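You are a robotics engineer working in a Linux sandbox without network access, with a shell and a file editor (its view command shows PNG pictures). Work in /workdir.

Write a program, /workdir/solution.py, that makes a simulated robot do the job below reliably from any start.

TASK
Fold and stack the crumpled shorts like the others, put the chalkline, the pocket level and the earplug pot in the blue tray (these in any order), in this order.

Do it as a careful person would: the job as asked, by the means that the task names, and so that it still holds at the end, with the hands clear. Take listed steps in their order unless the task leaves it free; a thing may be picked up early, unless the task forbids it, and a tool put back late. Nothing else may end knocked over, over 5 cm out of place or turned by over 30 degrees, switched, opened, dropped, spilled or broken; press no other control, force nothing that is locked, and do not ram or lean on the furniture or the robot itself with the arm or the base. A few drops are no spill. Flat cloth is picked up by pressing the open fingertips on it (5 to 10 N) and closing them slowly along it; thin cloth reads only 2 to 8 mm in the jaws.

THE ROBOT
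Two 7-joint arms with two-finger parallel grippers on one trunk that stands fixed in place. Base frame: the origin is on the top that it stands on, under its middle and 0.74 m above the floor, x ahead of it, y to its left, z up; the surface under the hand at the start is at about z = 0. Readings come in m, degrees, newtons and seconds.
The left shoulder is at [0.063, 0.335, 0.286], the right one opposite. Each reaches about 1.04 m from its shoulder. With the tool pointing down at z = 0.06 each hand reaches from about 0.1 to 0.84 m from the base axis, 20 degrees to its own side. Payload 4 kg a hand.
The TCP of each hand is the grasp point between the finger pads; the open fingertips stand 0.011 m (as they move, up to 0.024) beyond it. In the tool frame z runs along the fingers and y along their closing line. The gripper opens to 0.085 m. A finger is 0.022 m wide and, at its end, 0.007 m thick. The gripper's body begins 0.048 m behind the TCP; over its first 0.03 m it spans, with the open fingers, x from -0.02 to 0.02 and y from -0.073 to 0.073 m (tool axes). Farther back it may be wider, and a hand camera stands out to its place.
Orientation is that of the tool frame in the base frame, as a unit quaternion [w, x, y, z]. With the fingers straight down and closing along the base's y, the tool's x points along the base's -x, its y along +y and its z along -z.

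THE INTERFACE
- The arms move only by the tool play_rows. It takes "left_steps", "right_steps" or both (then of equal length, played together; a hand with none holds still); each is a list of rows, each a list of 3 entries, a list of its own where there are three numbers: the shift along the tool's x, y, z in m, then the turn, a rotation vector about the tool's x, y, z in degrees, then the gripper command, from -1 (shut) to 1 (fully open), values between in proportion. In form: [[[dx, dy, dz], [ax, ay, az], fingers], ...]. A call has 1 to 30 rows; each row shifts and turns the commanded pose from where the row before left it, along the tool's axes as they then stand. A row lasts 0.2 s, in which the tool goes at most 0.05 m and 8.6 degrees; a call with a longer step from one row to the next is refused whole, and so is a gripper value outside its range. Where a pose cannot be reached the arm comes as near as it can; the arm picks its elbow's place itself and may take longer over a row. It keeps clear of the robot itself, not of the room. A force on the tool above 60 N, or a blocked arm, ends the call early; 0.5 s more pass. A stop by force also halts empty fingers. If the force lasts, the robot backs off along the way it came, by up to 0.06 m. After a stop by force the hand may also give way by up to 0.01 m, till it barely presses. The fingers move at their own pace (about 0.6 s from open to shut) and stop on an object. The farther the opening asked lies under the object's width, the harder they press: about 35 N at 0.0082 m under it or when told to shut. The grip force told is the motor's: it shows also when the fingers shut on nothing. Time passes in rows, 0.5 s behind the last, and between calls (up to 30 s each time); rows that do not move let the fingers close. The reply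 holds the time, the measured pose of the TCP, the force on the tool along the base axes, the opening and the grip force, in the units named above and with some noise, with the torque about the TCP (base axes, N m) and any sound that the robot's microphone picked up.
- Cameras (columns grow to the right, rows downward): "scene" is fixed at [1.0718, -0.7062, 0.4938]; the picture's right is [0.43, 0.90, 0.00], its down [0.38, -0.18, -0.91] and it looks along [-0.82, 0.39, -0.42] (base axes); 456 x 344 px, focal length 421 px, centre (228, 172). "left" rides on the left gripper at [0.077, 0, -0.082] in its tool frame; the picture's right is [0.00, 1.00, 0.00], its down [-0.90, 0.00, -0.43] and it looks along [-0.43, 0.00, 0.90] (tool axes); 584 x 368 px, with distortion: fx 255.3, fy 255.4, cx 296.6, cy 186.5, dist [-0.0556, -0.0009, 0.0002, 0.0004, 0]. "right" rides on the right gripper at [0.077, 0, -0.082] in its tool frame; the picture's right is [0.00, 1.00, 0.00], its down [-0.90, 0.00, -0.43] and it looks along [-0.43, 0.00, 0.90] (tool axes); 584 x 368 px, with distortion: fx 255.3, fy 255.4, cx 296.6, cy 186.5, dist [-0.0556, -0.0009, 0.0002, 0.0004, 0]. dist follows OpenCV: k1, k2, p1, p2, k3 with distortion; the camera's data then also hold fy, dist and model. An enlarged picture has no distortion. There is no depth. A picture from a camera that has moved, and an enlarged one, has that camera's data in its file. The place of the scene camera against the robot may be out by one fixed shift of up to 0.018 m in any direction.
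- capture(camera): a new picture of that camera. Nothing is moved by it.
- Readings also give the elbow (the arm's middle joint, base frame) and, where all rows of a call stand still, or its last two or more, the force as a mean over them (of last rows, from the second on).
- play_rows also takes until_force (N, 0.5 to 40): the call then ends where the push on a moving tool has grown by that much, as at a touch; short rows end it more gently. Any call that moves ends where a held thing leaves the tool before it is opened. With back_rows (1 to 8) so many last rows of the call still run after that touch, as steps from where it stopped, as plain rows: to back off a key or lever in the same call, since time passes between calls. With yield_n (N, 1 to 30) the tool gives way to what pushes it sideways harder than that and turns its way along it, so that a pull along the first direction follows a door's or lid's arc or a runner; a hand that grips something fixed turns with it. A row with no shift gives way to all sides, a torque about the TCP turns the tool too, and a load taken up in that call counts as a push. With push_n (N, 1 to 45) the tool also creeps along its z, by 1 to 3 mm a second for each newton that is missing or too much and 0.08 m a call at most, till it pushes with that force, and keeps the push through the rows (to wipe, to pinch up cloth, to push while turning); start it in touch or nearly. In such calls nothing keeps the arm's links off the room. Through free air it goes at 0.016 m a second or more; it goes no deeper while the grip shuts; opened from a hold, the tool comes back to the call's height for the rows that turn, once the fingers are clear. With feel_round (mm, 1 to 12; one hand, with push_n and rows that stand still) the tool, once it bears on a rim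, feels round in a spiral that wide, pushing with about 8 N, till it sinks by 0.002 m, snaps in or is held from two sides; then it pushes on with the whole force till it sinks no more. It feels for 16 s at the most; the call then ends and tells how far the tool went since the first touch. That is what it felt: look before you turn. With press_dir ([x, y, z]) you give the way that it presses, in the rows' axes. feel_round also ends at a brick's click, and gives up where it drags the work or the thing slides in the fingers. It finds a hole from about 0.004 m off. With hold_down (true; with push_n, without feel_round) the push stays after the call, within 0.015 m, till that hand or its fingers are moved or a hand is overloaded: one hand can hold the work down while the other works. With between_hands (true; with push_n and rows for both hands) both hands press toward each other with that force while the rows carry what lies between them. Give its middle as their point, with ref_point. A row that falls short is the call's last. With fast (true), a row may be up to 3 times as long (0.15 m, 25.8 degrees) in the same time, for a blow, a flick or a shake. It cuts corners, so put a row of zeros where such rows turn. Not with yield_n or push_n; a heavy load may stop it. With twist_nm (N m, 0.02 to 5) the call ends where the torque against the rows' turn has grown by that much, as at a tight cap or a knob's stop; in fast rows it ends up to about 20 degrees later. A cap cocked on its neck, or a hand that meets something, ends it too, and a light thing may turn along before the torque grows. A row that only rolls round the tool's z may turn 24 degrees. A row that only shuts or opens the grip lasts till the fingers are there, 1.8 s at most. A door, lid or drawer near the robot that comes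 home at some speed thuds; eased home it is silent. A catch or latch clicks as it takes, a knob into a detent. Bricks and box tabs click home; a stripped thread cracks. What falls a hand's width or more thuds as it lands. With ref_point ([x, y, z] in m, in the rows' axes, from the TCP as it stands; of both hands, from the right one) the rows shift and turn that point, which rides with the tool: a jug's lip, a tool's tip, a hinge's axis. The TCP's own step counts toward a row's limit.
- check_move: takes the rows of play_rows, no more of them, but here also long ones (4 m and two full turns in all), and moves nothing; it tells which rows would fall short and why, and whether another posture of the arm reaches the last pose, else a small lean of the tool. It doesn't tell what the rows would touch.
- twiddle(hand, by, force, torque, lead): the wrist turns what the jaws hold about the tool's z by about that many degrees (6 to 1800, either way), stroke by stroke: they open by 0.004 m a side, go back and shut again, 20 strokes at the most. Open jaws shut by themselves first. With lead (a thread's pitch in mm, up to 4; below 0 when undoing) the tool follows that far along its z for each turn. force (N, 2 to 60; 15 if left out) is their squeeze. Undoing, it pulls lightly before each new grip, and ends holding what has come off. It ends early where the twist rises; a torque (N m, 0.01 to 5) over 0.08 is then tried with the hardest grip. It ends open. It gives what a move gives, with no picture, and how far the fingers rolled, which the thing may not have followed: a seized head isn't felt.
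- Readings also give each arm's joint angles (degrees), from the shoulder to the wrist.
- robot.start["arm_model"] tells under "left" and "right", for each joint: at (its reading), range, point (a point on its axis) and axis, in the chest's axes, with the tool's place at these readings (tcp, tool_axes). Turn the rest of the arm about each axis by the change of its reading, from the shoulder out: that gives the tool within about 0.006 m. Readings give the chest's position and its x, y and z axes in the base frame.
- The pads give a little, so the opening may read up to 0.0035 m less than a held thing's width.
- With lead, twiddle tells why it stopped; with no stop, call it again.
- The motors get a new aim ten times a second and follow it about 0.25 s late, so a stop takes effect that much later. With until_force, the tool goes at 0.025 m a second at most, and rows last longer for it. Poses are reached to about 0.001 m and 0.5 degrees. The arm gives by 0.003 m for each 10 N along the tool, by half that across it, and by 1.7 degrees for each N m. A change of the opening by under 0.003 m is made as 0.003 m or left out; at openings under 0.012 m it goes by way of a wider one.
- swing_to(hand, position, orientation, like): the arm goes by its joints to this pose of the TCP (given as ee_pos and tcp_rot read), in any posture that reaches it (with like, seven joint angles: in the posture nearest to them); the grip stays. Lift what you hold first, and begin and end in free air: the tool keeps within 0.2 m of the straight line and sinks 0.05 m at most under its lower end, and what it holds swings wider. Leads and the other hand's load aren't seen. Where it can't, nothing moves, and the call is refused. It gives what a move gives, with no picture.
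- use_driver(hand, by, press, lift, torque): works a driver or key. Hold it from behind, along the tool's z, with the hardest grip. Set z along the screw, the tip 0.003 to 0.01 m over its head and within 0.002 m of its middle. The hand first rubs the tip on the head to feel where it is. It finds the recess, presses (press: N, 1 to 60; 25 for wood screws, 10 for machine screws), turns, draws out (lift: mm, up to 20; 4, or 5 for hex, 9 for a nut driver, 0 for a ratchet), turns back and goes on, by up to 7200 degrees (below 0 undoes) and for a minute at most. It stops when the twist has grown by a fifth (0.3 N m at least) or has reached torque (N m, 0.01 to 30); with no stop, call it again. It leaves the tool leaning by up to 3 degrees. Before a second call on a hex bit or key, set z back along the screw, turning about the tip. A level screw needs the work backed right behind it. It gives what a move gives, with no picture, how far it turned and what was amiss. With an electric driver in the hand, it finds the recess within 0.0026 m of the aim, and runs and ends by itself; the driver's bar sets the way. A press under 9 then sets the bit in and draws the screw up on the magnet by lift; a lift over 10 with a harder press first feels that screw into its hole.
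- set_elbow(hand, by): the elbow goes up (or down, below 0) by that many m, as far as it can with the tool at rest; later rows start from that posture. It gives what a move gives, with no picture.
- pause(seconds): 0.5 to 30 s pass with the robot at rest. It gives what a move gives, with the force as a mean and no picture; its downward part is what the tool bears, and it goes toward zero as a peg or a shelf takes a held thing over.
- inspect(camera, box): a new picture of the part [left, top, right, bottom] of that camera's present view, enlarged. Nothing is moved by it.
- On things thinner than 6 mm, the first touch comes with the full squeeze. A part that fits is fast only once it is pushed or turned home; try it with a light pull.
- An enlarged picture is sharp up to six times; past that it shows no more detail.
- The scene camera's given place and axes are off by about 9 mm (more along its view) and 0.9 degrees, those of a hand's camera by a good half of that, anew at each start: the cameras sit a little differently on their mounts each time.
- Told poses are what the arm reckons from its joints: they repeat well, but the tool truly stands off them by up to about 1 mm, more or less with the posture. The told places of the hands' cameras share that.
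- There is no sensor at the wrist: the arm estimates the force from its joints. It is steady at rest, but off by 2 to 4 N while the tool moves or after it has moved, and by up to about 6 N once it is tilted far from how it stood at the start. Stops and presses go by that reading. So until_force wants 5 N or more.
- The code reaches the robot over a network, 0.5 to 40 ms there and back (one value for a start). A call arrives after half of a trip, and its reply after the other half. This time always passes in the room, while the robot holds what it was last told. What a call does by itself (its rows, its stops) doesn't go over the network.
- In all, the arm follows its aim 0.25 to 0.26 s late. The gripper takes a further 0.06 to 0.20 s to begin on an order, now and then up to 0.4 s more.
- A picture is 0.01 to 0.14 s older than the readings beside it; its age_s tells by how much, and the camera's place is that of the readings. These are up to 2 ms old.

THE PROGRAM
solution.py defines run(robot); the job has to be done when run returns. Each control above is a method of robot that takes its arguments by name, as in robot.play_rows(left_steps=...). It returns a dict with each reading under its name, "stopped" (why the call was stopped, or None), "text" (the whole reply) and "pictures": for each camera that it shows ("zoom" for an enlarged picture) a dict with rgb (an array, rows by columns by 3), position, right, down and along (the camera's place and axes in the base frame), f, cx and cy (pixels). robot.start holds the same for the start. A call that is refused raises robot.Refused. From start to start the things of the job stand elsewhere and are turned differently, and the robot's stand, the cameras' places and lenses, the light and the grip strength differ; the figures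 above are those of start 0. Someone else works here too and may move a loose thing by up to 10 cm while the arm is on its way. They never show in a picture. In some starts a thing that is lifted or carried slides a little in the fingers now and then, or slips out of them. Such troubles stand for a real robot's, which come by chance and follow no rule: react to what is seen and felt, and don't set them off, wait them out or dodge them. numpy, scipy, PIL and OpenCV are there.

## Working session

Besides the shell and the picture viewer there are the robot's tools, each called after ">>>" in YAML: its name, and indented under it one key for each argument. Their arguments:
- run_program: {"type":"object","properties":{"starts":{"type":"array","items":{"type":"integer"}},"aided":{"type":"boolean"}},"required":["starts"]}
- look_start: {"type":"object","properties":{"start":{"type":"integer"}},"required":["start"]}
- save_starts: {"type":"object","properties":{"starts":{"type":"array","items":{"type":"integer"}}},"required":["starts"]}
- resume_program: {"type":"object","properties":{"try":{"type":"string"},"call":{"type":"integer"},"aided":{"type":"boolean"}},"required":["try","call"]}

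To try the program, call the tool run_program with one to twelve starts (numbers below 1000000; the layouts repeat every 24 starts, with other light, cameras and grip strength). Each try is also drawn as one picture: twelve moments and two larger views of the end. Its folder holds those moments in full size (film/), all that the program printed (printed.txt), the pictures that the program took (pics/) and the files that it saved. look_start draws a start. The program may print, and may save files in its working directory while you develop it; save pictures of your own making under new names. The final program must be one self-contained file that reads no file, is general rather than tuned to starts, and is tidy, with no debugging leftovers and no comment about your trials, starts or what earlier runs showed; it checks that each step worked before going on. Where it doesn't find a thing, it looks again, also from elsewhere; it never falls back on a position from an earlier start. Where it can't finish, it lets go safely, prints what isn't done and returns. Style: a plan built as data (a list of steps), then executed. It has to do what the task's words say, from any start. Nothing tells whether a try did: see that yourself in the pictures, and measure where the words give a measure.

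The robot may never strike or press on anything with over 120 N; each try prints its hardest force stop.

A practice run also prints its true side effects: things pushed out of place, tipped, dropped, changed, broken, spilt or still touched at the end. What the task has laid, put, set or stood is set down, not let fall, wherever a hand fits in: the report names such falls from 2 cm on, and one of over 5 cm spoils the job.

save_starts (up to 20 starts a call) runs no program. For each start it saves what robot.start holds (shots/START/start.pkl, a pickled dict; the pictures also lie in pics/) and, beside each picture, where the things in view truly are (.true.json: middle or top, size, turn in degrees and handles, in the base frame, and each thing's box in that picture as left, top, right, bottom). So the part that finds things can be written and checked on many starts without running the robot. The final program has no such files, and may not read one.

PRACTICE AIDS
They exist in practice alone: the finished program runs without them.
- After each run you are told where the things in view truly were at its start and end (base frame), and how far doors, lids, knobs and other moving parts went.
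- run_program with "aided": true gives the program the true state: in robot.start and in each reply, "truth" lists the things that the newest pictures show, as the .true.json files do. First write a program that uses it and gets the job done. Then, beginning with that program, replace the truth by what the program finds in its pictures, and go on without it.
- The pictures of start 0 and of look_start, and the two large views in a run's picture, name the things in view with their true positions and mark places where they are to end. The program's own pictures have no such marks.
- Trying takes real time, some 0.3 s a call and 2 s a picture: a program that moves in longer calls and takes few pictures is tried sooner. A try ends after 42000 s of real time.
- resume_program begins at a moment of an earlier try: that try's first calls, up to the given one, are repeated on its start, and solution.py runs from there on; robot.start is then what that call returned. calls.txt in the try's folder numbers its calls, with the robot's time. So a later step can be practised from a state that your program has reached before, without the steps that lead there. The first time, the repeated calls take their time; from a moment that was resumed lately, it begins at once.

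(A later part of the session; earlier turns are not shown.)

```bash
cd /workdir && cat src/g_fold.py
```

```text
# ---------------------------------------------------------------- folding

Pinch = namedtuple('Pinch', 'place yaw opening', defaults=(0.04,))
# Where the way into the cloth from a held waist corner is turned to, so that the waistband comes to lie free:
# on the far side if it runs clockwise from that corner, on the near side if it runs counterclockwise.
BAND_FAR, BAND_NEAR = 236, 304
# For each time that the shorts are hung by one corner: which corner, and where the way into the cloth from that
# corner is turned to if the waistband's seam does not tell. The first is right for a corner that sticks out of a heap.
HANGS = [('squarest', BAND_FAR), ('same', BAND_NEAR), ('same', 56)]
HANGS += [('band', BAND_FAR), ('band', BAND_FAR), ('same', 56)] * 5
# Ways to take up all four layers at the open side: opening, depth from the edge.
SIDE_PINCHES = [(0.07, 0.028), (0.085, 0.035), (0.085, 0.025)]
# The hands' way while they spread the shorts: distance beyond the table's edge, height, turn of the corners.
SPREADING = [(0.05, 0.48, 0), (0.06, 0.12, 0), (-0.05, 0.07, 20), (-0.48, 0.012, 45)]
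LETTING_GO = 0.035              # opening at which pinched cloth is free
LEAST_CLOTH = 0.0008            # shut fingers that stand nearer than this are empty
FIRM_GRIP = 15                  # fingers that are told to shut and press less than this have stalled


def yaw_near(hand, place, closing, yaw):
    return min(yaws_across(hand, place, azimuth(closing)), key=lambda y: abs(y - yaw))


def corner_pinch(hand, corner, yaw):
    """Closes along the corner's middle line, one finger on the table and one on the cloth."""
    place = corner.tip + 0.012 * corner.inward
    return Pinch(place, yaw_near(hand, place, corner.inward, yaw))


def pinch_pose(hand, pinch, height):
    """The pose of a pinch with the lowest edge of the open fingers at a height."""
    pose = reach_to(hand, at(pinch.place, 0.005), pinch.yaw, way=heading(pinch.yaw), opening=pinch.opening)
    return lowest_at(pose, pinch.opening, height)


def hover(job, pinches):
    for hand, pinch in pinches.items():
        job.arms.swing(hand, reach_to(hand, at(pinch.place, 0.0), pinch.yaw, opening=WIDE_OPEN, back=HOVER))


def take_up(job, pinches, surface=0.0, push=7):
    """Presses the open fingertips on the cloth and shuts them along it."""
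    arms = job.arms
    arms.opening.update({hand: pinch.opening for hand, pinch in pinches.items()})
    arms.move({hand: [pinch_pose(hand, p, surface + z) for z in (0.08, 0.03)] for hand, p in pinches.items()})
    arms.move({hand: [pinch_pose(hand, p, surface + 0.008)] for hand, p in pinches.items()}, speed=0.1)
    rows = {hand: [arms.row(hand, (1e-4 * way, 0, 0)) for way in (1, -1)] for hand in pinches}
    arms.opening.update(dict.fromkeys(pinches, 0.0))
    arms.play({hand: rows[hand] + [arms.row(hand, (1e-4 * way, 0, 0)) for way in (1, -1, 1, -1)] for hand in pinches},
              push_n=push)
    tighten(arms, pinches)
    check_hold(job, pinches)


def tighten(arms, hands):
    """Eases stalled fingers off the table and, if that does not free them, shuts them once more."""
    if stalled := [hand for hand in hands if arms.grip(hand) < FIRM_GRIP]:
        arms.move({hand: [arms.shifted(hand, [0, 0, 0.004])] for hand in stalled})
    if stalled := [hand for hand in stalled if arms.grip(hand) < FIRM_GRIP]:
        for opening in (0.014, 0.0):
            arms.fingers(stalled, opening)


def check_hold(job, hands):
    for hand in hands:
        if job.arms.width(hand) < LEAST_CLOTH:
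            raise Trouble(f'the {hand} hand holds no cloth')


def take_corners(job, corners, yaws):
    """Hovers over corners, makes sure that they are still there and pinches them."""
    hover(job, {hand: corner_pinch(hand, corner, yaws[hand]) for hand, corner in corners.items()})
    seen = {hand: job.see_corner(hand, corner) for hand, corner in corners.items()}
    if None in seen.values():
        raise Trouble('a corner of the shorts is no longer where it was seen')
    take_up(job, {hand: corner_pinch(hand, corner, yaws[hand]) for hand, corner in seen.items()})


def carry(job, stops, speed=0.2):
    """Carries pinched cloth through each hand's stops."""
    job.arms.move({hand: job.arms.route(hand, stops[hand]) for hand in stops}, speed)
    check_hold(job, stops)


def release(job, hands):
    job.arms.fingers(hands, LETTING_GO, rows=3)
    job.arms.withdraw(hands)


def draw_taut(job, most):
    """Moves the hands apart till the cloth between them pulls, and gives their distance."""
    arms = job.arms
    apart = arms.tip('left') - arms.tip('right')
    more = unit(apart) * (most - np.linalg.norm(apart)) / 2
    arms.move({'left': [arms.shifted('left', more)], 'right': [arms.shifted('right', -more)]}, 0.025, until_force=6)
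    check_hold(job, HANDS)
    return dist(arms.tip('left'), arms.tip('right'))


def squarest_corner(job, shorts):
    """The squarest corner that lies on the table, which is where two views agree."""
    height = min(0.2 + 1.35 * shorts.radius, 0.6)
    first, second = (job.see_shorts(height, back).corners(10) for back in (0.0, 0.12))
    if not first or not second:
        raise Trouble('the shorts show no corner')
    pairs = [(c, min(second, key=lambda d: dist(c.tip, d.tip))) for c in first]
    return min(pairs, key=lambda p: abs((p[0].angle + p[1].angle) / 2 - 90) + 2000 * dist(p[0].tip, p[1].tip))[0]


def corner_to_hang_by(job, shorts, sharp):
    """The corner held before; or another one of the waistband, else the one that hung lowest; or the squarest.

    With it comes the direction to turn it to.
    """
    which, twist = HANGS[job.hangs]
    if which == 'same' and (same := shorts.outermost(Corner(job.held_last, heading(-90), 90, 0), 0.07)):
        return same, twist
    if which != 'squarest':
        starts, ends = shorts.band_ends(sharp)
        choices = [*product(starts, [BAND_NEAR]), *product(ends, [BAND_FAR])]
        choices = [c for c in choices if dist(c[0].tip, job.held_last) > 0.07] or product(shorts.corners(10), [twist])
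        if choice := max(choices, key=lambda c: dist(c[0].tip, job.held_last), default=None):
            return choice
    return squarest_corner(job, shorts), twist


def hang_out(job, inward, twist):
    """Lifts the shorts by the corner that is held till they hang free, turns them and trails them onto the table."""
    arms = job.arms
    end = job.held_last = np.array([job.edge - 0.24, job.pile.corner[1] - 0.09])
    job.shorts_at = end - [0, 0.295]
    path = [at(end - [0, short], z) for short, z in ((0.56, 0.66), (0.38, 0.31), (0.06, 0.05), (0, 0.012))]
    yaw = arms.yaw['right'] + twist - azimuth(inward)
    yaw = outward('right', path[0]) + wrap(yaw - outward('right', path[0]) - 40) + 40
    job.hangs += 1
    stops = [(point, outward('right', point) + np.clip(yaw - outward('right', point), -171, 171)) for point in path]
    carry(job, {'right': [(arms.tip('right') + [-0.02, 0.02, 0.15], arms.yaw['right']), *stops]}, speed=0.24)
    release(job, ['right'])


def trail_down(job, hands):
    """Lifts held cloth clear of everything and trails it onto the free part of the table."""
    arms = job.arms
    tips = {hand: arms.tip(hand) for hand in hands}
    shift = job.lane - np.mean([tip[1] for tip in tips.values()])
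    job.shorts_at, job.waist_corner, job.on_pile = np.array([job.edge - 0.25, job.lane]), None, False
    way = [(job.edge - 0.04, 0.55), (job.edge - 0.04, 0.42), (job.edge - 0.44, 0.015)]
    carry(job, {hand: [(point, arms.yaw[hand]) for point in (at(tip, 0.55), *([x, tip[1] + shift, z] for x, z in way))]
                for hand, tip in tips.items()})


def undo_folds(job):
    """Undoes the folds, if there are any, of an attempt that went wrong: hangs the shorts by their top waist corner."""
    away, corner = job.pile.away, None
    if job.on_pile:
        corner = job.pile.corner - CROSS_FOLD * away + (WAIST / 2 - 0.02) * left_of(away)
    elif job.waist_corner is not None and (seen := job.see_shorts().corner_near(job.waist_corner, 0.06)):
        corner = seen.tip
    if corner is not None:
        inward = heading(azimuth(away) - 45)
        pinch = Pinch(corner + 0.035 * inward, yaw_near('right', corner, inward, 45))
        job.step_aside('left')
        hover(job, {'right': pinch})
        take_up(job, {'right': pinch}, surface=PILE_TOP * job.on_pile + 0.002)
        way = [at(pinch.place, 0.15), at(pinch.place + 0.17 * inward, 0.47)]
        carry(job, {'right': [(point, pinch.yaw) for point in way]})
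        job.on_pile, job.waist_corner, job.hangs = False, None, 0
        hang_out(job, inward, BAND_NEAR)
        job.see_pile()
    job.waist_corner = None


def see_waist(job):
    """The shorts, a finer map of them, and the corners of the waistband if both hands can take them."""
    shorts = job.see_shorts()
    sharp = job.see_seams(shorts)
    waist = shorts.waist(sharp) if job.hangs else None
    if waist and (dist(waist[0].tip, SHOULDER['left'][:2]) > 0.83 or waist[0].tip[1] - waist[1].tip[1] < 0.15):
        waist = None
    return shorts, sharp, waist


def free_waistband(job):
    """Hangs the shorts out, again and again, till both ends of the waistband can be pinched."""
    while True:
        shorts, sharp, job.waist = see_waist(job)
        if job.waist:
            return
        if job.hangs == len(HANGS):
            raise Trouble('the waistband does not come free')
        corner, twist = corner_to_hang_by(job, shorts, sharp)
        take_corners(job, {'right': corner}, {'right': azimuth(corner.inward) - 90})
        hang_out(job, corner.inward, twist)


def spread(job):
    """Hangs the shorts by both waist corners and draws them flat over the table's edge. The hands hold on."""
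    arms = job.arms
    waist, job.waist = job.waist or see_waist(job)[2], None
    if not waist:
        raise Unfolded('the waistband does not lie free')
    job.step_aside('right')
    take_corners(job, dict(zip(HANDS, waist)), {'left': -70, 'right': -80})
    side = {'left': 1, 'right': -1}
    job.shorts_at = np.array([job.edge - 0.25, job.lane])
    carry(job, {hand: [(arms.tip(hand) + [0, 0, 0.1], arms.yaw[hand]),
                       ([job.edge - 0.1, job.lane + side[hand] * 0.15, 0.52], -90)] for hand in HANDS}, speed=0.24)
    taut = draw_taut(job, WAIST + 0.01)
    span = min(taut, WAIST - 0.01) - 0.006
    carry(job, {hand: [([job.edge + x, job.lane + side[hand] * span / 2, z], -90 - side[hand] * turn)
                       for x, z, turn in SPREADING] for hand in HANDS})
    if not WAIST - 0.055 < taut < WAIST + 0.005:
        raise Unfolded('the hands did not hold the ends of the waistband')


def join_waist_corners(job):
    """Lets go of the left waist corner and lays the right one on it."""
    arms = job.arms
    if arms.opening['right'] > 0:
        raise Unfolded('the waistband has been let go')
    pinched = arms.tip('left')[:2]
    job.shorts_at = pinched + [0.22, -0.1]
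    release(job, ['left'])
    job.step_aside('left')
    lay_corner(job, pinched - [0.004, 0.016], 90, 0.1, heading(135))
    job.waist_corner = pinched + 0.016 * heading(135)


def lay_corner(job, goal, turn, height, outward_way):
    """Carries the corner in the right hand in a low arc to a goal, turning it on the way, and lets it go.

    The open fingers leave outward just over the cloth, and so turn down the tip that was pinched.
    """
    arms = job.arms
    start, yaw = arms.tip('right'), arms.yaw['right']
    carry(job, {'right': [(at(mix(start[:2], goal, share), z), yaw + turn * share)
                          for share, z in ((0.28, height), (0.7, height + 0.01), (1, 0.017))]})
    arms.fingers(['right'], LETTING_GO, rows=3)
    sweep = [arms.pose('right'), *arms.route('right', [(at(goal + 0.045 * outward_way, 0.017), yaw + turn)])]
    arms.move({'right': [lowest_at(pose, LETTING_GO, 0.015) for pose in sweep]}, speed=0.08)
    arms.withdraw(['right'])


def hem_corners(job, shorts):
    """The hem corners, outer and inner, of the leg that lies underneath, and the outer one of the leg on top."""
    waist = job.waist_corner
    ends = [c for c in shorts.corners(14, 125) if SIDE - 0.07 < dist(c.tip, waist) < SIDE + 0.05]
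    ends.sort(key=lambda c: azimuth(c.tip - waist))
    if len(ends) < 3 or dist(ends[-1].tip, waist + [LENGTH, FLARE]) > 0.1:
        raise Unfolded('the legs do not lie side by side')
    upper, *inner, lower = ends
    if all(abs(dist(c.tip, upper.tip) - HEM) > 0.04 for c in inner):
        raise Unfolded('the upper leg does not lie flat')
    return lower, min(inner, key=lambda c: abs(dist(c.tip, lower.tip) - HEM + 0.04)), upper


def stroke_out(job, outer, inner):
    """Strokes outward across the lower leg, to turn back its side where that lies folded over."""
    arms, across = job.arms, unit(outer.tip - inner.tip)
    far = min(HEM - 0.025 - dist(outer.tip, inner.tip), job.pile.corner[1] - 0.055 - outer.tip[1])
    strokes = [Pinch(outer.tip + 0.085 * left_of(across) + out * across, azimuth(across), WIDE_OPEN)
               for out in (-0.11, far)]
    hover(job, {'right': strokes[0]})
    arms.move({'right': [pinch_pose('right', strokes[0], z) for z in (0.08, 0.02)]})
    arms.move({'right': [pinch_pose('right', stroke, 0.006) for stroke in strokes]}, speed=0.08)
    arms.withdraw(['right'])


def join_hems(job):
    """Lays the hem corner of the upper leg on that of the lower one, once that leg lies at its full width."""
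    for _ in range(3):
        shorts = job.see_shorts()
        lower, inner, upper = hem_corners(job, shorts)
        if dist(lower.tip, inner.tip) > HEM - 0.03:
            break
        stroke_out(job, lower, inner)
    else:
        raise Unfolded('the lower leg stays folded over')
    side = shorts.outline[np.linalg.norm(shorts.outline - lower.tip, axis=1) < 0.1, 1].max()
    take_corners(job, {'right': upper}, {'right': 30})
    job.shorts_at = job.waist_corner + [LENGTH / 2, -0.05]
    lay_corner(job, np.array([lower.tip[0] - 0.008, side - 0.009]), wrap(38 - azimuth(upper.inward)), 0.12, heading(38))


def measure_half(job, shorts):
    """The way down the legs, and the two ends of the line where the lengthwise fold is to be folded across.

    With them comes the length of cloth that a pinch which was let go has left gathered in a ridge along that line.
    """
    outline, waist = shorts.outline, job.waist_corner
    outer, inner = (shorts.corner_near(waist - [0, y], 0.06) for y in (0, WAIST / 2))
    if not outer or not inner or not 0.088 < shorts.area < 0.135:
        raise Unfolded('the shorts do not lie folded lengthwise')
    point, way = fit_line(np.roll(outline, -inner.index, 0)[10:130], [1, 0])
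    along, across = ((outline - point) @ np.array([way, left_of(way)]).T).T
    along -= np.percentile(along[(across > 0.02) & (across < 0.16) & (along < 0)], 30)
    if not (LENGTH - 0.04 < along.max() < LENGTH + 0.04 and 0.24 < np.ptp(across) < 0.33):
        raise Unfolded('the lengthwise fold is not of the right size')
    gathered = max(LENGTH - along.max(), 0)
    line = np.flatnonzero(np.abs(along - CROSS_FOLD + gathered) < 0.004)
    return way, outline[line[np.argmin(across[line])]], outline[line[np.argmax(across[line])]], gathered


def stack(job):
    """Lifts the half-folded shorts at the cross fold and lays them on the pile, legs under and waist on top."""
    arms = job.arms
    if job.on_pile:                     # they slipped out as they were laid; the next step judges them
        return
    if job.waist_corner is None:
        raise Unfolded('the lengthwise fold has come undone')
    job.step_aside('right')
    job.see_pile()
    for opening, depth in SIDE_PINCHES:
        way, closed_end, open_end, gathered = measure_half(job, job.see_shorts())
        across = left_of(way)
        right, left = closed_end + 0.02 * across, open_end - depth * across
        pinches = {'right': Pinch(right, yaw_near('right', right, way, -90), 0.05),
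                   'left': Pinch(left, yaw_near('left', left, way, -45), opening)}
        hover(job, pinches)
        take_up(job, pinches, surface=0.004)
        if arms.width('left') > 0.0048:
            break
        release(job, HANDS)
    else:
        raise Trouble('not all layers come up at the open side')
    lay_on_pile(job, azimuth(way), (arms.tip('right')[:2] - closed_end) @ across, gathered)


def lay_on_pile(job, lay, margin, gathered):
    """Lays the shorts, held at the cross fold, on the pile; margin is from the right hand to the centre fold."""
    arms, pile = job.arms, job.pile
    offsets = {'right': margin, 'left': margin + dist(arms.tip('left'), arms.tip('right'))}
    loops = {'right': gathered / 2, 'left': gathered / 2 + 0.008}       # how far the fold unrolls beyond the fingers
    path = [(0.28, 0.31), (0.275, 0.245), (0.23, 0.175), (0.05, 0.03), (0.015, 0.016)]
    stops = {}
    for hand in HANDS:
        end = pile.corner + left_of(pile.away) * offsets[hand] - pile.away * loops[hand]
        yaw = arms.yaw[hand] + azimuth(pile.away) - lay
        stops[hand] = [(arms.tip(hand) + [0, 0, 0.3], arms.yaw[hand])]
        stops[hand] += [(at(end - pile.away * short, PILE_TOP + z), yaw) for short, z in path]
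    carry(job, {hand: stops[hand][:2] for hand in HANDS})
    job.on_pile = True
    carry(job, {hand: stops[hand][2:] for hand in HANDS}, speed=0.15)
    release(job, HANDS)


def measure_stack(job):
    """How far the shorts stand out over the pile, and how plainly their waistband shows where the pile's did."""
    pile, middle = job.pile, job.pile.outline.mean(0)
    picture = job.arms.look('left', middle + [0, -0.03], 0.45)
    view = Map(picture, PILE_TOP + 0.01, middle - 0.3, middle + 0.3)
    cloth = [patch for patch in view.patches(view.cloth(), 0.03) if view.sample(patch, [middle])[0] > 0.5]
    if not cloth:
        raise Trouble('the pile is not seen')
    hull = cv2.convexHull((pile.outline * 1000).astype('f4'))
    outline = view.outline(cloth[0])
    sides = outline[(pile.corner - outline) @ pile.away < CROSS_FOLD - 0.025]       # the seam tells of the waist's edge
    standing_out = max(-cv2.pointPolygonTest(hull, point.tolist(), True) for point in sides * 1000)
    top = job.close_up('left', picture, pile.outline, PILE_TOP + 0.025)
    fold = pile.corner + np.arange(0.16, 0.02, -0.002)[:, None] * left_of(pile.away)
    return standing_out / 1000, max(seam_along(top, fold - (CROSS_FOLD + more) * pile.away) for more in (0, 0.012))


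def check_stack(job):
    job.step_aside('right')
    standing_out, seam = measure_stack(job)
    if standing_out > 0.028:
        raise Unfolded('the shorts stand out over the pile')
    if seam < SEAM:
        raise Unfolded('the waistband does not show on top of the pile')
```

```bash
cd /workdir && cat src/h_things.py src/i_plan.py && diff src_046/h_things.py src/h_things.py | head -150; cat dev/c10.py dev/wrap.py
```

```text
# ---------------------------------------------------------------- the small things

Transfer = namedtuple('Transfer', 'hand pitch pick_yaw goal place_yaw')
SPARE = 0.008                   # between each open finger and the thing
FINGER_DEPTH = 0.012            # room that a finger takes behind its pad
HEMMED_IN = -0.004              # finger room below which a fingertip may land on what is beside the thing


def look_at_things(job, place, height):
    """A picture from above a place near the robot, by whichever hand gets there."""
    for hand in sorted(HANDS, key=lambda h: dist(SHOULDER[h][:2], place) + 0.1 * (h == 'right')):
        job.step_aside(HANDS[hand == 'left'])
        try:
            return job.arms.look(hand, place, height)
        except Trouble:
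            continue
    raise Trouble(f'no camera gets over {np.round(place, 2)}')


def see_item(job, kind):
    """The thing from straight above. It is sought where it was last seen, then all round."""
    behind_pile = job.pile.corner - [0.42, -0.05]
    places = [job.items[kind].centre] * (kind in job.items) + [behind_pile + [0, y] for y in (0, -0.25, 0.25)]
    for place in places:
        for height in (0.42, 0.32, 0.32):
            found = find_things(look_at_things(job, place, height))
            job.items.update(found)
            if kind not in found:
                break
            if dist(found[kind].centre, place) < 0.02:
                return found[kind]
            place = found[kind].centre
    raise Trouble(f'the {kind.name} is not seen')


def see_tray(job):
    """The tray from straight above, and the things that this picture shows."""
    place = job.tray.centre if job.tray else job.pile.corner - [0.41, -0.18]
    for height in (0.42, 0.5, 0.42, 0.5):
        picture = look_at_things(job, place, height)
        tray = Tray.find(Map(picture, TRAY_RIM, place - 0.4, place + 0.4))
        if tray and dist(tray.centre, place) < 0.03:
            found = find_things(picture)
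            job.tray = tray
            job.items.update(found)
            return found
        place = tray.centre if tray else place + [0.03, -0.12]
    raise Trouble('the tray is not seen')


def finger_room(obstacles, centre, way, kind):
    return box_distances(obstacles, centre, way, 0.012, kind.width / 2 + SPARE + FINGER_DEPTH).min()


def grip_ways(kind, item):
    """The directions across which the fingers can close on a thing."""
    if item.way is None:
        return [heading(angle) for angle in range(0, 180, 30)]
    return [item.way] if kind.length > kind.width else [item.way, left_of(item.way)]


def outside_tray(job, but):
    """The kinds, but for one, that have not been seen in the tray."""
    return [kind for kind in KINDS if kind is not but and not (kind in job.items and job.tray.holds(job.items[kind]))]


def in_the_way(job, kind, item):
    """Another thing, still to be put away, that leaves the fingers no room beside this one; or None."""
    for other in filter(job.items.get, outside_tray(job, kind)):
        rooms = [finger_room(job.items[other].outline, item.centre, way, kind) for way in grip_ways(kind, item)]
        if max(rooms) < HEMMED_IN:
            return other
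    return None


def workable(hand, place, yaw, pitch):
    """Whether the hand can go down to a place and up again at this yaw and pitch, its wrist clear of the trunk."""
    poses = [pose_at(at(place, z), yaw, heading(yaw) * pitch) for z in (0.01, 0.13)]
    behind = [poses[0].tcp + poses[0].axes @ point for point in ([0, 0, -0.06], CAMERA, [0, 0, -WRIST])]
    posts = [np.zeros(2), *(shoulder[:2] for shoulder in SHOULDER.values())]
    return all(reaches(hand, pose) for pose in poses) and all(dist(p[:2], q) > 0.115 for p in behind for q in posts)


def tray_places(tray, kind, others, last):
    """Scored places and directions in the tray: with room for thing and fingers, and leaving the most for the next."""
    obstacles = np.concatenate([tray.walls(), *others])
    spots = np.array([tray.point(along, across) for along in np.arange(-0.07, 0.071, 0.004)
                      for across in np.arange(-0.048, 0.049, 0.004)])
    free = np.linalg.norm(spots[:, None] - obstacles, axis=2).min(1)
    places = []
    for way in (heading(azimuth(tray.way) + turn) for turn in range(0, 180, 30 if kind is POT else 90)):
        for spot in spots[free > kind.width / 2 + 0.001]:
            box = spot, way, kind.length / 2, kind.width / 2
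            room = min(finger_room(obstacles, spot, way, kind) + 0.006, box_distances(obstacles, *box).min())
            left = np.minimum(free, box_distances(spots, *box)).max()
            places.append((200 * min(room, 0.007) + 10 * (room if last else left), spot, way))
    return sorted(places, key=lambda p: -p[0])[:200:2]


def plan_transfers(job, kind, item):
    """Ways to take a thing to a free place in the tray, the best first. The thing keeps its tilt."""
    others = [other.outline for k, other in job.items.items() if k is not kind]
    around = np.concatenate([job.tray.walls(TRAY_WALL), job.pile.outline, *others])
    takes = [(200 * min(finger_room(around, item.centre, way, kind), 0.006), item.centre, way)
             for way in grip_ways(kind, item)]
    places = tray_places(job.tray, kind, others, last=not outside_tray(job, kind))
    plans = []
    for hand in HANDS:
        for pitch in (0, 10, -10, 18, -18, 26, -26):
            picks, drops = ([(score, spot, yaw) for score, spot, way in choices
                             for yaw in yaws_across(hand, spot, azimuth(way) + 90) if workable(hand, spot, yaw, pitch)]
                            for choices in (takes, places))
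            options = [(room + score - abs(pitch) / 100 - abs(place_yaw - yaw) / 2000,
                        Transfer(hand, pitch, yaw, goal, place_yaw))
                       for room, _, yaw in picks for score, goal, place_yaw in drops]
            plans += sorted(options, key=lambda o: -o[0])[:1]
    return [plan for _, plan in sorted(plans, key=lambda p: -p[0])]


def grasp_pose(plan, place, yaw, z, opening):
    return reach_to(plan.hand, at(place, z), yaw, heading(yaw) * plan.pitch, opening=opening)


def still_there(kind, item, picture):
    """Whether a near, slanting view shows the thing in its place, or at least its colours all over that place."""
    view = Map(picture, 0.006 + 0.8 * kind.height, item.centre - 0.12, item.centre + 0.12, 0.0015)
    seen = kind.find(view)
    if seen:
        return dist(seen.centre, item.centre) < 0.016
    return kind.colours(view)[0][view.inside(item.outline)].mean() > 0.7


def pick(job, kind, item, plan):
    """Goes down round the thing till the fingertips touch what it lies on, grips it lightly and lifts it."""
    arms, hand, opening = job.arms, plan.hand, kind.width + 2 * SPARE
    arms.move({hand: [grasp_pose(plan, item.centre, plan.pick_yaw, 0.085, WIDE_OPEN)]})
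    if not still_there(kind, item, arms.picture(hand)):
        raise Trouble(f'the {kind.name} has been moved')
    arms.fingers([hand], opening)
    arms.move({hand: [grasp_pose(plan, item.centre, plan.pick_yaw, 0.06, opening)]})
    arms.move({hand: [grasp_pose(plan, item.centre, plan.pick_yaw, 0.0, opening)]}, 0.025, until_force=6)
    if arms.tip(hand)[2] > 0.019:
        raise Trouble(f'a finger came down on something beside or on the {kind.name}')
    arms.move({hand: [arms.shifted(hand, [0, 0, 0.003 + fingertip(kind.width) - fingertip(opening)])]})
    for opening in np.arange(kind.width - 0.0035, kind.width - 0.016, -0.0035):
        arms.fingers([hand], opening)
        if arms.grip(hand) > 12:
            break
    else:
        raise Trouble(f'the {kind.name} is not between the fingers')
    if kind is not POT:                     # the pot is of thin plastic; the others bear a firmer grip
        arms.fingers([hand], opening - 0.0035)
    arms.move({hand: [arms.shifted(hand, [0, 0, 0.11])]}, 0.12)


def lower_at(job, kind, plan, place, yaw):
    """Carries the thing over a place and lowers it till it rests. True if it then is as low as it should be."""
    arms, hand = job.arms, plan.hand
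    start, start_yaw = arms.tip(hand), arms.yaw[hand]
    way = [(mix(start[:2], place, share), float(mix(start_yaw, yaw, share))) for share in np.linspace(0, 1, 9)[1:]]
    arms.move({hand: [grasp_pose(plan, *stop, start[2], kind.width) for stop in way]}, 0.15)
    if arms.grip(hand) < 5:
        raise Trouble(f'the {kind.name} has slipped out')
    arms.move({hand: [grasp_pose(plan, place, yaw, 0.08, kind.width)]}, 0.12)
    arms.move({hand: [grasp_pose(plan, place, yaw, 0.0, kind.width)]}, 0.025, until_force=6)
    return arms.tip(hand)[2] < TRAY_FLOOR + 0.022


def set_down(job, kind, item, plan):
    """Sets the thing down in the tray; if something is in the way there, back where it was."""
    arms, hand = job.arms, plan.hand
    if not lower_at(job, kind, plan, plan.goal, plan.place_yaw):
        arms.move({hand: [arms.shifted(hand, [0, 0, 0.125 - arms.tip(hand)[2]])]}, 0.12)
        lower_at(job, kind, plan, item.centre, plan.pick_yaw)
    arms.fingers([hand], min(arms.width(hand) + 0.012, WIDE_OPEN))
    arms.move({hand: [arms.shifted(hand, [0, 0, 0.09])]}, 0.12)
    arms.withdraw([hand])


def stow(job, kind, may_wait=True):
    """Puts a thing in the tray and sees that it lies there. A neighbour that is in the fingers' way goes first."""
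    for _ in range(4):
        item = see_tray(job).get(kind)
        if not (item and job.tray.holds(item)):
            item = see_item(job, kind)
        if job.tray.holds(item):
            return
        if may_wait and (neighbour := in_the_way(job, kind, item)):
            stow(job, neighbour, may_wait=False)
            continue
        for plan in plan_transfers(job, kind, item):
            job.step_aside(HANDS[plan.hand == 'left'])
            try:
                job.arms.swing(plan.hand, grasp_pose(plan, item.centre, plan.pick_yaw, 0.13, WIDE_OPEN))
            except job.arms.robot.Refused:
                continue
            pick(job, kind, item, plan)
            set_down(job, kind, item, plan)
            break
        else:
            raise Trouble(f'no hand can take the {kind.name} to the tray')
    raise Trouble(f'the {kind.name} does not stay in the tray')


def check_tray(job):
    """Looks at the tray once more, and fetches whatever is not in it."""
    found = see_tray(job)
    for kind in KINDS:
        if kind not in found or not job.tray.holds(found[kind]):
            stow(job, kind)


def stand_clear(job):
    for hand in HANDS:
        job.step_aside(hand)


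# ---------------------------------------------------------------- the plan

Step = namedtuple('Step', 'name action arguments', defaults=((),))
FOLDING = [
    Step('undo folds that went wrong', undo_folds),
    Step('free the waistband of the crumpled shorts', free_waistband),
    Step('spread the shorts', spread),
    Step('lay waist corner on waist corner', join_waist_corners),
    Step('lay hem on hem', join_hems),
    Step('fold the shorts across, onto the pile', stack),
    Step('see that they lie like the others', check_stack),
]
PLAN = [
    Step('look over the table', survey),
    *FOLDING,
    *[Step(f'put the {kind.name} in the blue tray', stow, (kind,)) for kind in KINDS],
    Step('see that all three lie in the tray', check_tray),
    Step('take the hands clear', stand_clear),
]
TRIES = 3                       # of one step in a row
FRESH_STARTS = 5                # of the folding as a whole


def lower_load(job):
    """Lowers a held thing where it is, and trails lifted cloth onto the table."""
    arms = job.arms
    holding = [hand for hand in HANDS if arms.grip(hand) > 5 and arms.width(hand) >= LEAST_CLOTH]
    heights = {hand: arms.tip(hand)[2] for hand in holding}
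    if any(arms.width(hand) > 0.02 for hand in holding):
        arms.move({hand: [arms.shifted(hand, [0, 0, -heights[hand]])] for hand in holding}, 0.025, until_force=6)
    elif any(height > 0.04 for height in heights.values()):
        trail_down(job, holding)


def let_go(job):
    """Sets down whatever is held, opens the hands and raises them."""
    arms = job.arms
    with suppress(Trouble, arms.robot.Refused):
        lower_load(job)
    for hand in HANDS:
        if arms.opening[hand] < WIDE_OPEN or arms.tip(hand)[2] < 0.12:
            with suppress(Trouble, arms.robot.Refused):
                arms.fingers([hand], float(np.clip(arms.width(hand) + 0.012, 0.035, WIDE_OPEN)), rows=3)
                arms.withdraw([hand])
            with suppress(Trouble, arms.robot.Refused):
                arms.fingers([hand], WIDE_OPEN)


def run(robot):
    job = Job(robot)
    index = tries = fresh_starts = 0
    while index < len(PLAN):
        step = PLAN[index]
        try:
            step.action(job, *step.arguments)
            index, tries = index + 1, 0
        except (Trouble, robot.Refused) as trouble:
            let_go(job)
            tries += 1
            given_up = isinstance(trouble, Unfolded) or tries == TRIES
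            if given_up and step in FOLDING and fresh_starts < FRESH_STARTS:
                index, tries, fresh_starts = PLAN.index(FOLDING[0]), 0, fresh_starts + 1
            elif given_up:
                print(f'Stopped: {trouble}. Not done: ' + '; '.join(s.name for s in PLAN[index:]) + '.')
                return
7a8
> HEMMED_IN = -0.004              # finger room below which a fingertip may land on what is beside the thing
55a57,77
> def grip_ways(kind, item):
>     """The directions across which the fingers can close on a thing."""
>     if item.way is None:
>         return [heading(angle) for angle in range(0, 180, 30)]
>     return [item.way] if kind.length > kind.width else [item.way, left_of(item.way)]
> 
> 
> def outside_tray(job, but):
>     """The kinds, but for one, that have not been seen in the tray."""
>     return [kind for kind in KINDS if kind is not but and not (kind in job.items and job.tray.holds(job.items[kind]))]
> 
> 
> def in_the_way(job, kind, item):
>     """Another thing, still to be put away, that leaves the fingers no room beside this one; or None."""
>     for other in filter(job.items.get, outside_tray(job, kind)):
>         rooms = [finger_room(job.items[other].outline, item.centre, way, kind) for way in grip_ways(kind, item)]
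>         if max(rooms) < HEMMED_IN:
>             return other
>     return None
> 
> 
64,65c86,87
< def tray_places(tray, kind, others):
<     """Scored places and directions in the tray: with room for the thing and the fingers, and leaving the most."""
---
> def tray_places(tray, kind, others, last):
>     """Scored places and directions in the tray: with room for thing and fingers, and leaving the most for the next."""
76c98
<             places.append((200 * min(room, 0.007) + 10 * (room if kind is KINDS[-1] else left), spot, way))
---
>             places.append((200 * min(room, 0.007) + 10 * (room if last else left), spot, way))
83,89c105,108
<     around = np.concatenate([job.tray.walls(TRAY_WALL), *others])
<     if item.way is None:
<         ways = [heading(a) for a in range(0, 180, 30)]
<     else:
<         ways = [item.way] if kind.length > kind.width else [item.way, left_of(item.way)]
<     takes = [(200 * min(finger_room(around, item.centre, way, kind), 0.006), item.centre, way) for way in ways]
<     places = tray_places(job.tray, kind, others)
---
>     around = np.concatenate([job.tray.walls(TRAY_WALL), job.pile.outline, *others])
>     takes = [(200 * min(finger_room(around, item.centre, way, kind), 0.006), item.centre, way)
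>              for way in grip_ways(kind, item)]
>     places = tray_places(job.tray, kind, others, last=not outside_tray(job, kind))
163,165c182,184
< def stow(job, kind):
<     """Puts a thing in the tray and sees that it lies there."""
<     for _ in range(3):
---
> def stow(job, kind, may_wait=True):
>     """Puts a thing in the tray and sees that it lies there. A neighbour that is in the fingers' way goes first."""
>     for _ in range(4):
170a190,192
>         if may_wait and (neighbour := in_the_way(job, kind, item)):
>             stow(job, neighbour, may_wait=False)
>             continue
def configure():
    global PLAN
    PLAN = [s for s in PLAN if s not in FOLDING]
    _wrap('way_out', lambda r, job, kind, item: log('way out', kind.name, item.centre, r))
    _wrap('draw_clear', lambda r, job, kind, item, plan, s: log('drawn', plan[:3]))
    def beside_wall(job, kind, gap):
        """puts the thing along the tray's outer wall"""
        see_tray(job); item = see_item(job, kind); tray = job.tray
        side = -np.sign(left_of(tray.way)[1])
        plan = plan_transfers(job, kind, item)[0]
        spots = [tray.point(a, side * (tray.half[1] + TRAY_WALL + gap + kind.width / 2)) for a in np.arange(-0.05, 0.051, 0.01)]
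        others = np.concatenate([o.outline for k, o in job.items.items() if k is not kind])
        goal = max(spots, key=lambda s: box_distances(others, s, tray.way, kind.length / 2, kind.width / 2 + 0.02).min())
        yaw = min(yaws_across(plan.hand, goal, azimuth(tray.way) + 90), key=lambda y: abs(y - plan.pick_yaw))
        job.step_aside(HANDS[plan.hand == 'left'])
        job.arms.swing(plan.hand, grasp_pose(plan, item.centre, plan.pick_yaw, 0.13, WIDE_OPEN))
        pick(job, kind, item, plan)
        far = goal + side * left_of(tray.way) * 0.025
        lower_at(job, kind, plan, far, yaw)
        arms, hand = job.arms, plan.hand
        arms.fingers([hand], min(arms.width(hand) + 0.012, WIDE_OPEN)); arms.move({hand: [arms.shifted(hand, [0, 0, 0.09])]}, 0.12); arms.withdraw([hand])
        job.items[kind] = item._replace(centre=far); item = see_item(job, kind)
        plan = plan_transfers(job, kind, item)[0]
        job.step_aside(HANDS[plan.hand == 'left'])
        job.arms.swing(plan.hand, grasp_pose(plan, item.centre, plan.pick_yaw, 0.13, WIDE_OPEN))
        draw_clear(job, kind, item, plan, goal - item.centre)
        log('wanted', goal, 'is at', see_item(job, kind).centre)
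    F = {1: (CHALKLINE, 0.005), 14: (CHALKLINE, 0.008), 13: (LEVEL, 0.005), 12: (LEVEL, 0.002)}
    if START in F:
        PLAN.insert(1, Step('force', beside_wall, F[START]))
        if F[START][0] is LEVEL: PLAN[2], PLAN[3] = PLAN[3], PLAN[2]


# ======== development wrapper
import os, re, pickle, time, traceback
np.set_printoptions(precision=3, suppress=True, linewidth=250)
START = int(re.findall(r'start(\d+)', os.getcwd())[-1]) if 'start' in os.getcwd() else 0
DEV = dict(t=0.0, step='', n=0, job=None, pics=[], truth=None)
def log(*a):
    with open('log.txt', 'a') as f: print('%5.1f' % DEV['t'], *a, file=f)
class Proxy:
    def __init__(s, r): s.r = r; s.start = {k: v for k, v in r.start.items() if k != 'truth'}; s.Refused = r.Refused
    def __getattr__(s, name):
        def f(**kw):
            try: q = getattr(s.r, name)(**kw)
            except s.Refused as e: log('REFUSED', name, str(e)[:120], np.round(kw.get('position', []), 2)); raise
            DEV['n'] += 1; DEV['t'] = q.get('time', DEV['t'])
            if q.get('stopped') and 'until_force' not in kw: log('STOP', name, q['stopped'][:90])
            for k in q:
                if 'out of reach' in k: log(k[:10], str(q[k])[:90], q['left_joint angles' if k[0] == 'l' else 'right_joint angles'])
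                elif 'sound' in k or 'hear' in k: log(k, q[k])
            if name in ('capture', 'inspect'):
                cam = kw['camera']; p = dict(q['pictures'][cam if name == 'capture' else 'zoom']); p['rgb'] = cv2.imencode('.png', p['rgb'])[1]
                os.makedirs('p', exist_ok=True); i = len(DEV['pics']); DEV['pics'].append(0)
                who = [x.name for x in traceback.extract_stack() if x.name in WHO]
                tag = '%03d_%s_%s' % (i, cam, '-'.join(who[-2:]))
                pickle.dump((p, q.get('truth'), DEV['job'].arms.mount.get(cam, np.zeros(6)), DEV['n']), open(f'p/{tag}.pkl', 'wb'))
                x = [x for x in q.get('truth') or [] if 'own_corners' in x]
                if x and who and who[-1] in ('see_shorts', 'check_stack', 'carry'): log(tag, '#%d' % DEV['n'], x[0]['own_corners'], x[0]['neck'], x[0]['top_z'])
                if x and who and 'check_stack' in who: log('rect', x[0]['corners'])
            return {k: v for k, v in q.items() if k != 'truth'}
        return f
WHO = {'side_views', 'see_seams', 'open_waist', 'squarest_corner', 'survey', 'see_pile', 'see_shorts', 'see_corner', 'corner_to_hang_by', 'free_waistband', 'spread', 'join_waist_corners', 'join_hems', 'stack', 'check_stack', 'see_tray', 'see_item', 'pick', 'carry', 'hang_out', 'lay_on_pile', 'lay_corner', 'take_off_pile', 'check_tray', 'trail_down'}
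def _wrap(name, after):
    g = globals(); f = g[name]
    def w(*a, **k):
        try: r = f(*a, **k)
        except Trouble as e: log(name, 'raised', e); raise
        after(r, *a, **k); return r
    w.__code__ = w.__code__.replace(co_name=name); g[name] = w
def _hands(job, hands): return [(h[0], job.arms.tip(h).round(3).tolist(), round(job.arms.yaw[h]), job.arms.width(h), job.arms.readings[h + '_grip_force']) for h in hands]
_wrap('take_up', lambda r, job, p, **k: log('took', _hands(job, p), [(q.opening, round(q.yaw)) for q in p.values()]))
_wrap('draw_taut', lambda r, job, m: log('span %.3f' % r))
def _carried(r, job, stops, *a, **k):
    log('carried', _hands(job, stops), [job.arms.readings[h + '_joint angles'][:3] for h in stops])
    if len(stops) == 2: job.arms.call('capture', camera='scene')
_wrap('carry', _carried)
_wrap('hem_corners', lambda r, *a: log('hems', [(c.tip, round(azimuth(c.inward))) for c in r]))
_wrap('measure_half', lambda r, job, s: log('half', round(azimuth(r[0]), 1), r[1], r[2], 'area %.3f' % s.area))
_wrap('pick', lambda r, job, kind, item, plan: log('picked', kind.name, item.centre, plan[:3], plan.goal, round(plan.place_yaw), _hands(job, [plan.hand])))
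_wrap('lower_at', lambda r, job, kind, plan, *a: log('lowered', r, _hands(job, [plan.hand])))
_wrap('stroke_out', lambda r, job, o, i: log('stroked, hem was %.3f' % dist(o.tip, i.tip)))
_wrap('measure_stack', lambda r, job: log('faults %.3f %.3f' % r))
_wrap('see_waist', lambda r, job: log('waist', r[2] and [(c.tip, round(azimuth(c.inward))) for c in r[2]], 'strict' * bool(r[2] and r[0].free_band(r[1]))))
def side_views(job, c, hands=HANDS):
    for h in hands:
        sg = 1 if h == 'left' else -1
        try: job.arms.look(h, np.array(c) + [0, sg * 0.36], 0.17, yaws=(sg * 90,), tilts=(70, 60))
        except Trouble as e: log('no side view', e)
        job.step_aside(h)
def _step(s):
    def act(job, *a):
        DEV['job'] = job; log('==', s.name, '#%d' % DEV['n'])
        try: s.action(job, *a)
        except (Trouble, job.arms.robot.Refused) as e: log('!!', type(e).__name__, e); raise
        if s.action is check_stack and SIDE_VIEWS: side_views(job, job.pile.outline.mean(0))
        if s.action is join_hems and SIDE_VIEWS: side_views(job, job.waist_corner + [0.25, 0.02], ['left'])
        if s.action is survey: log('pile', job.pile.corner, 'edge %.3f lane %.3f' % (job.edge, job.lane), 'shorts', job.shorts_at, {k.name: i.centre for k, i in job.items.items()})
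    return s._replace(action=act)
_run = run
SIDE_VIEWS = False
def run(robot):
    global PLAN, FOLDING
    configure()
    new = {s.name: _step(s) for s in PLAN}
    PLAN = [new[s.name] for s in PLAN]; FOLDING = [new[s.name] for s in FOLDING if s.name in new]
    t0 = time.time()
    try: _run(Proxy(robot))
    except Exception: log(traceback.format_exc())
    log('end, real %d s' % (time.time() - t0))
```

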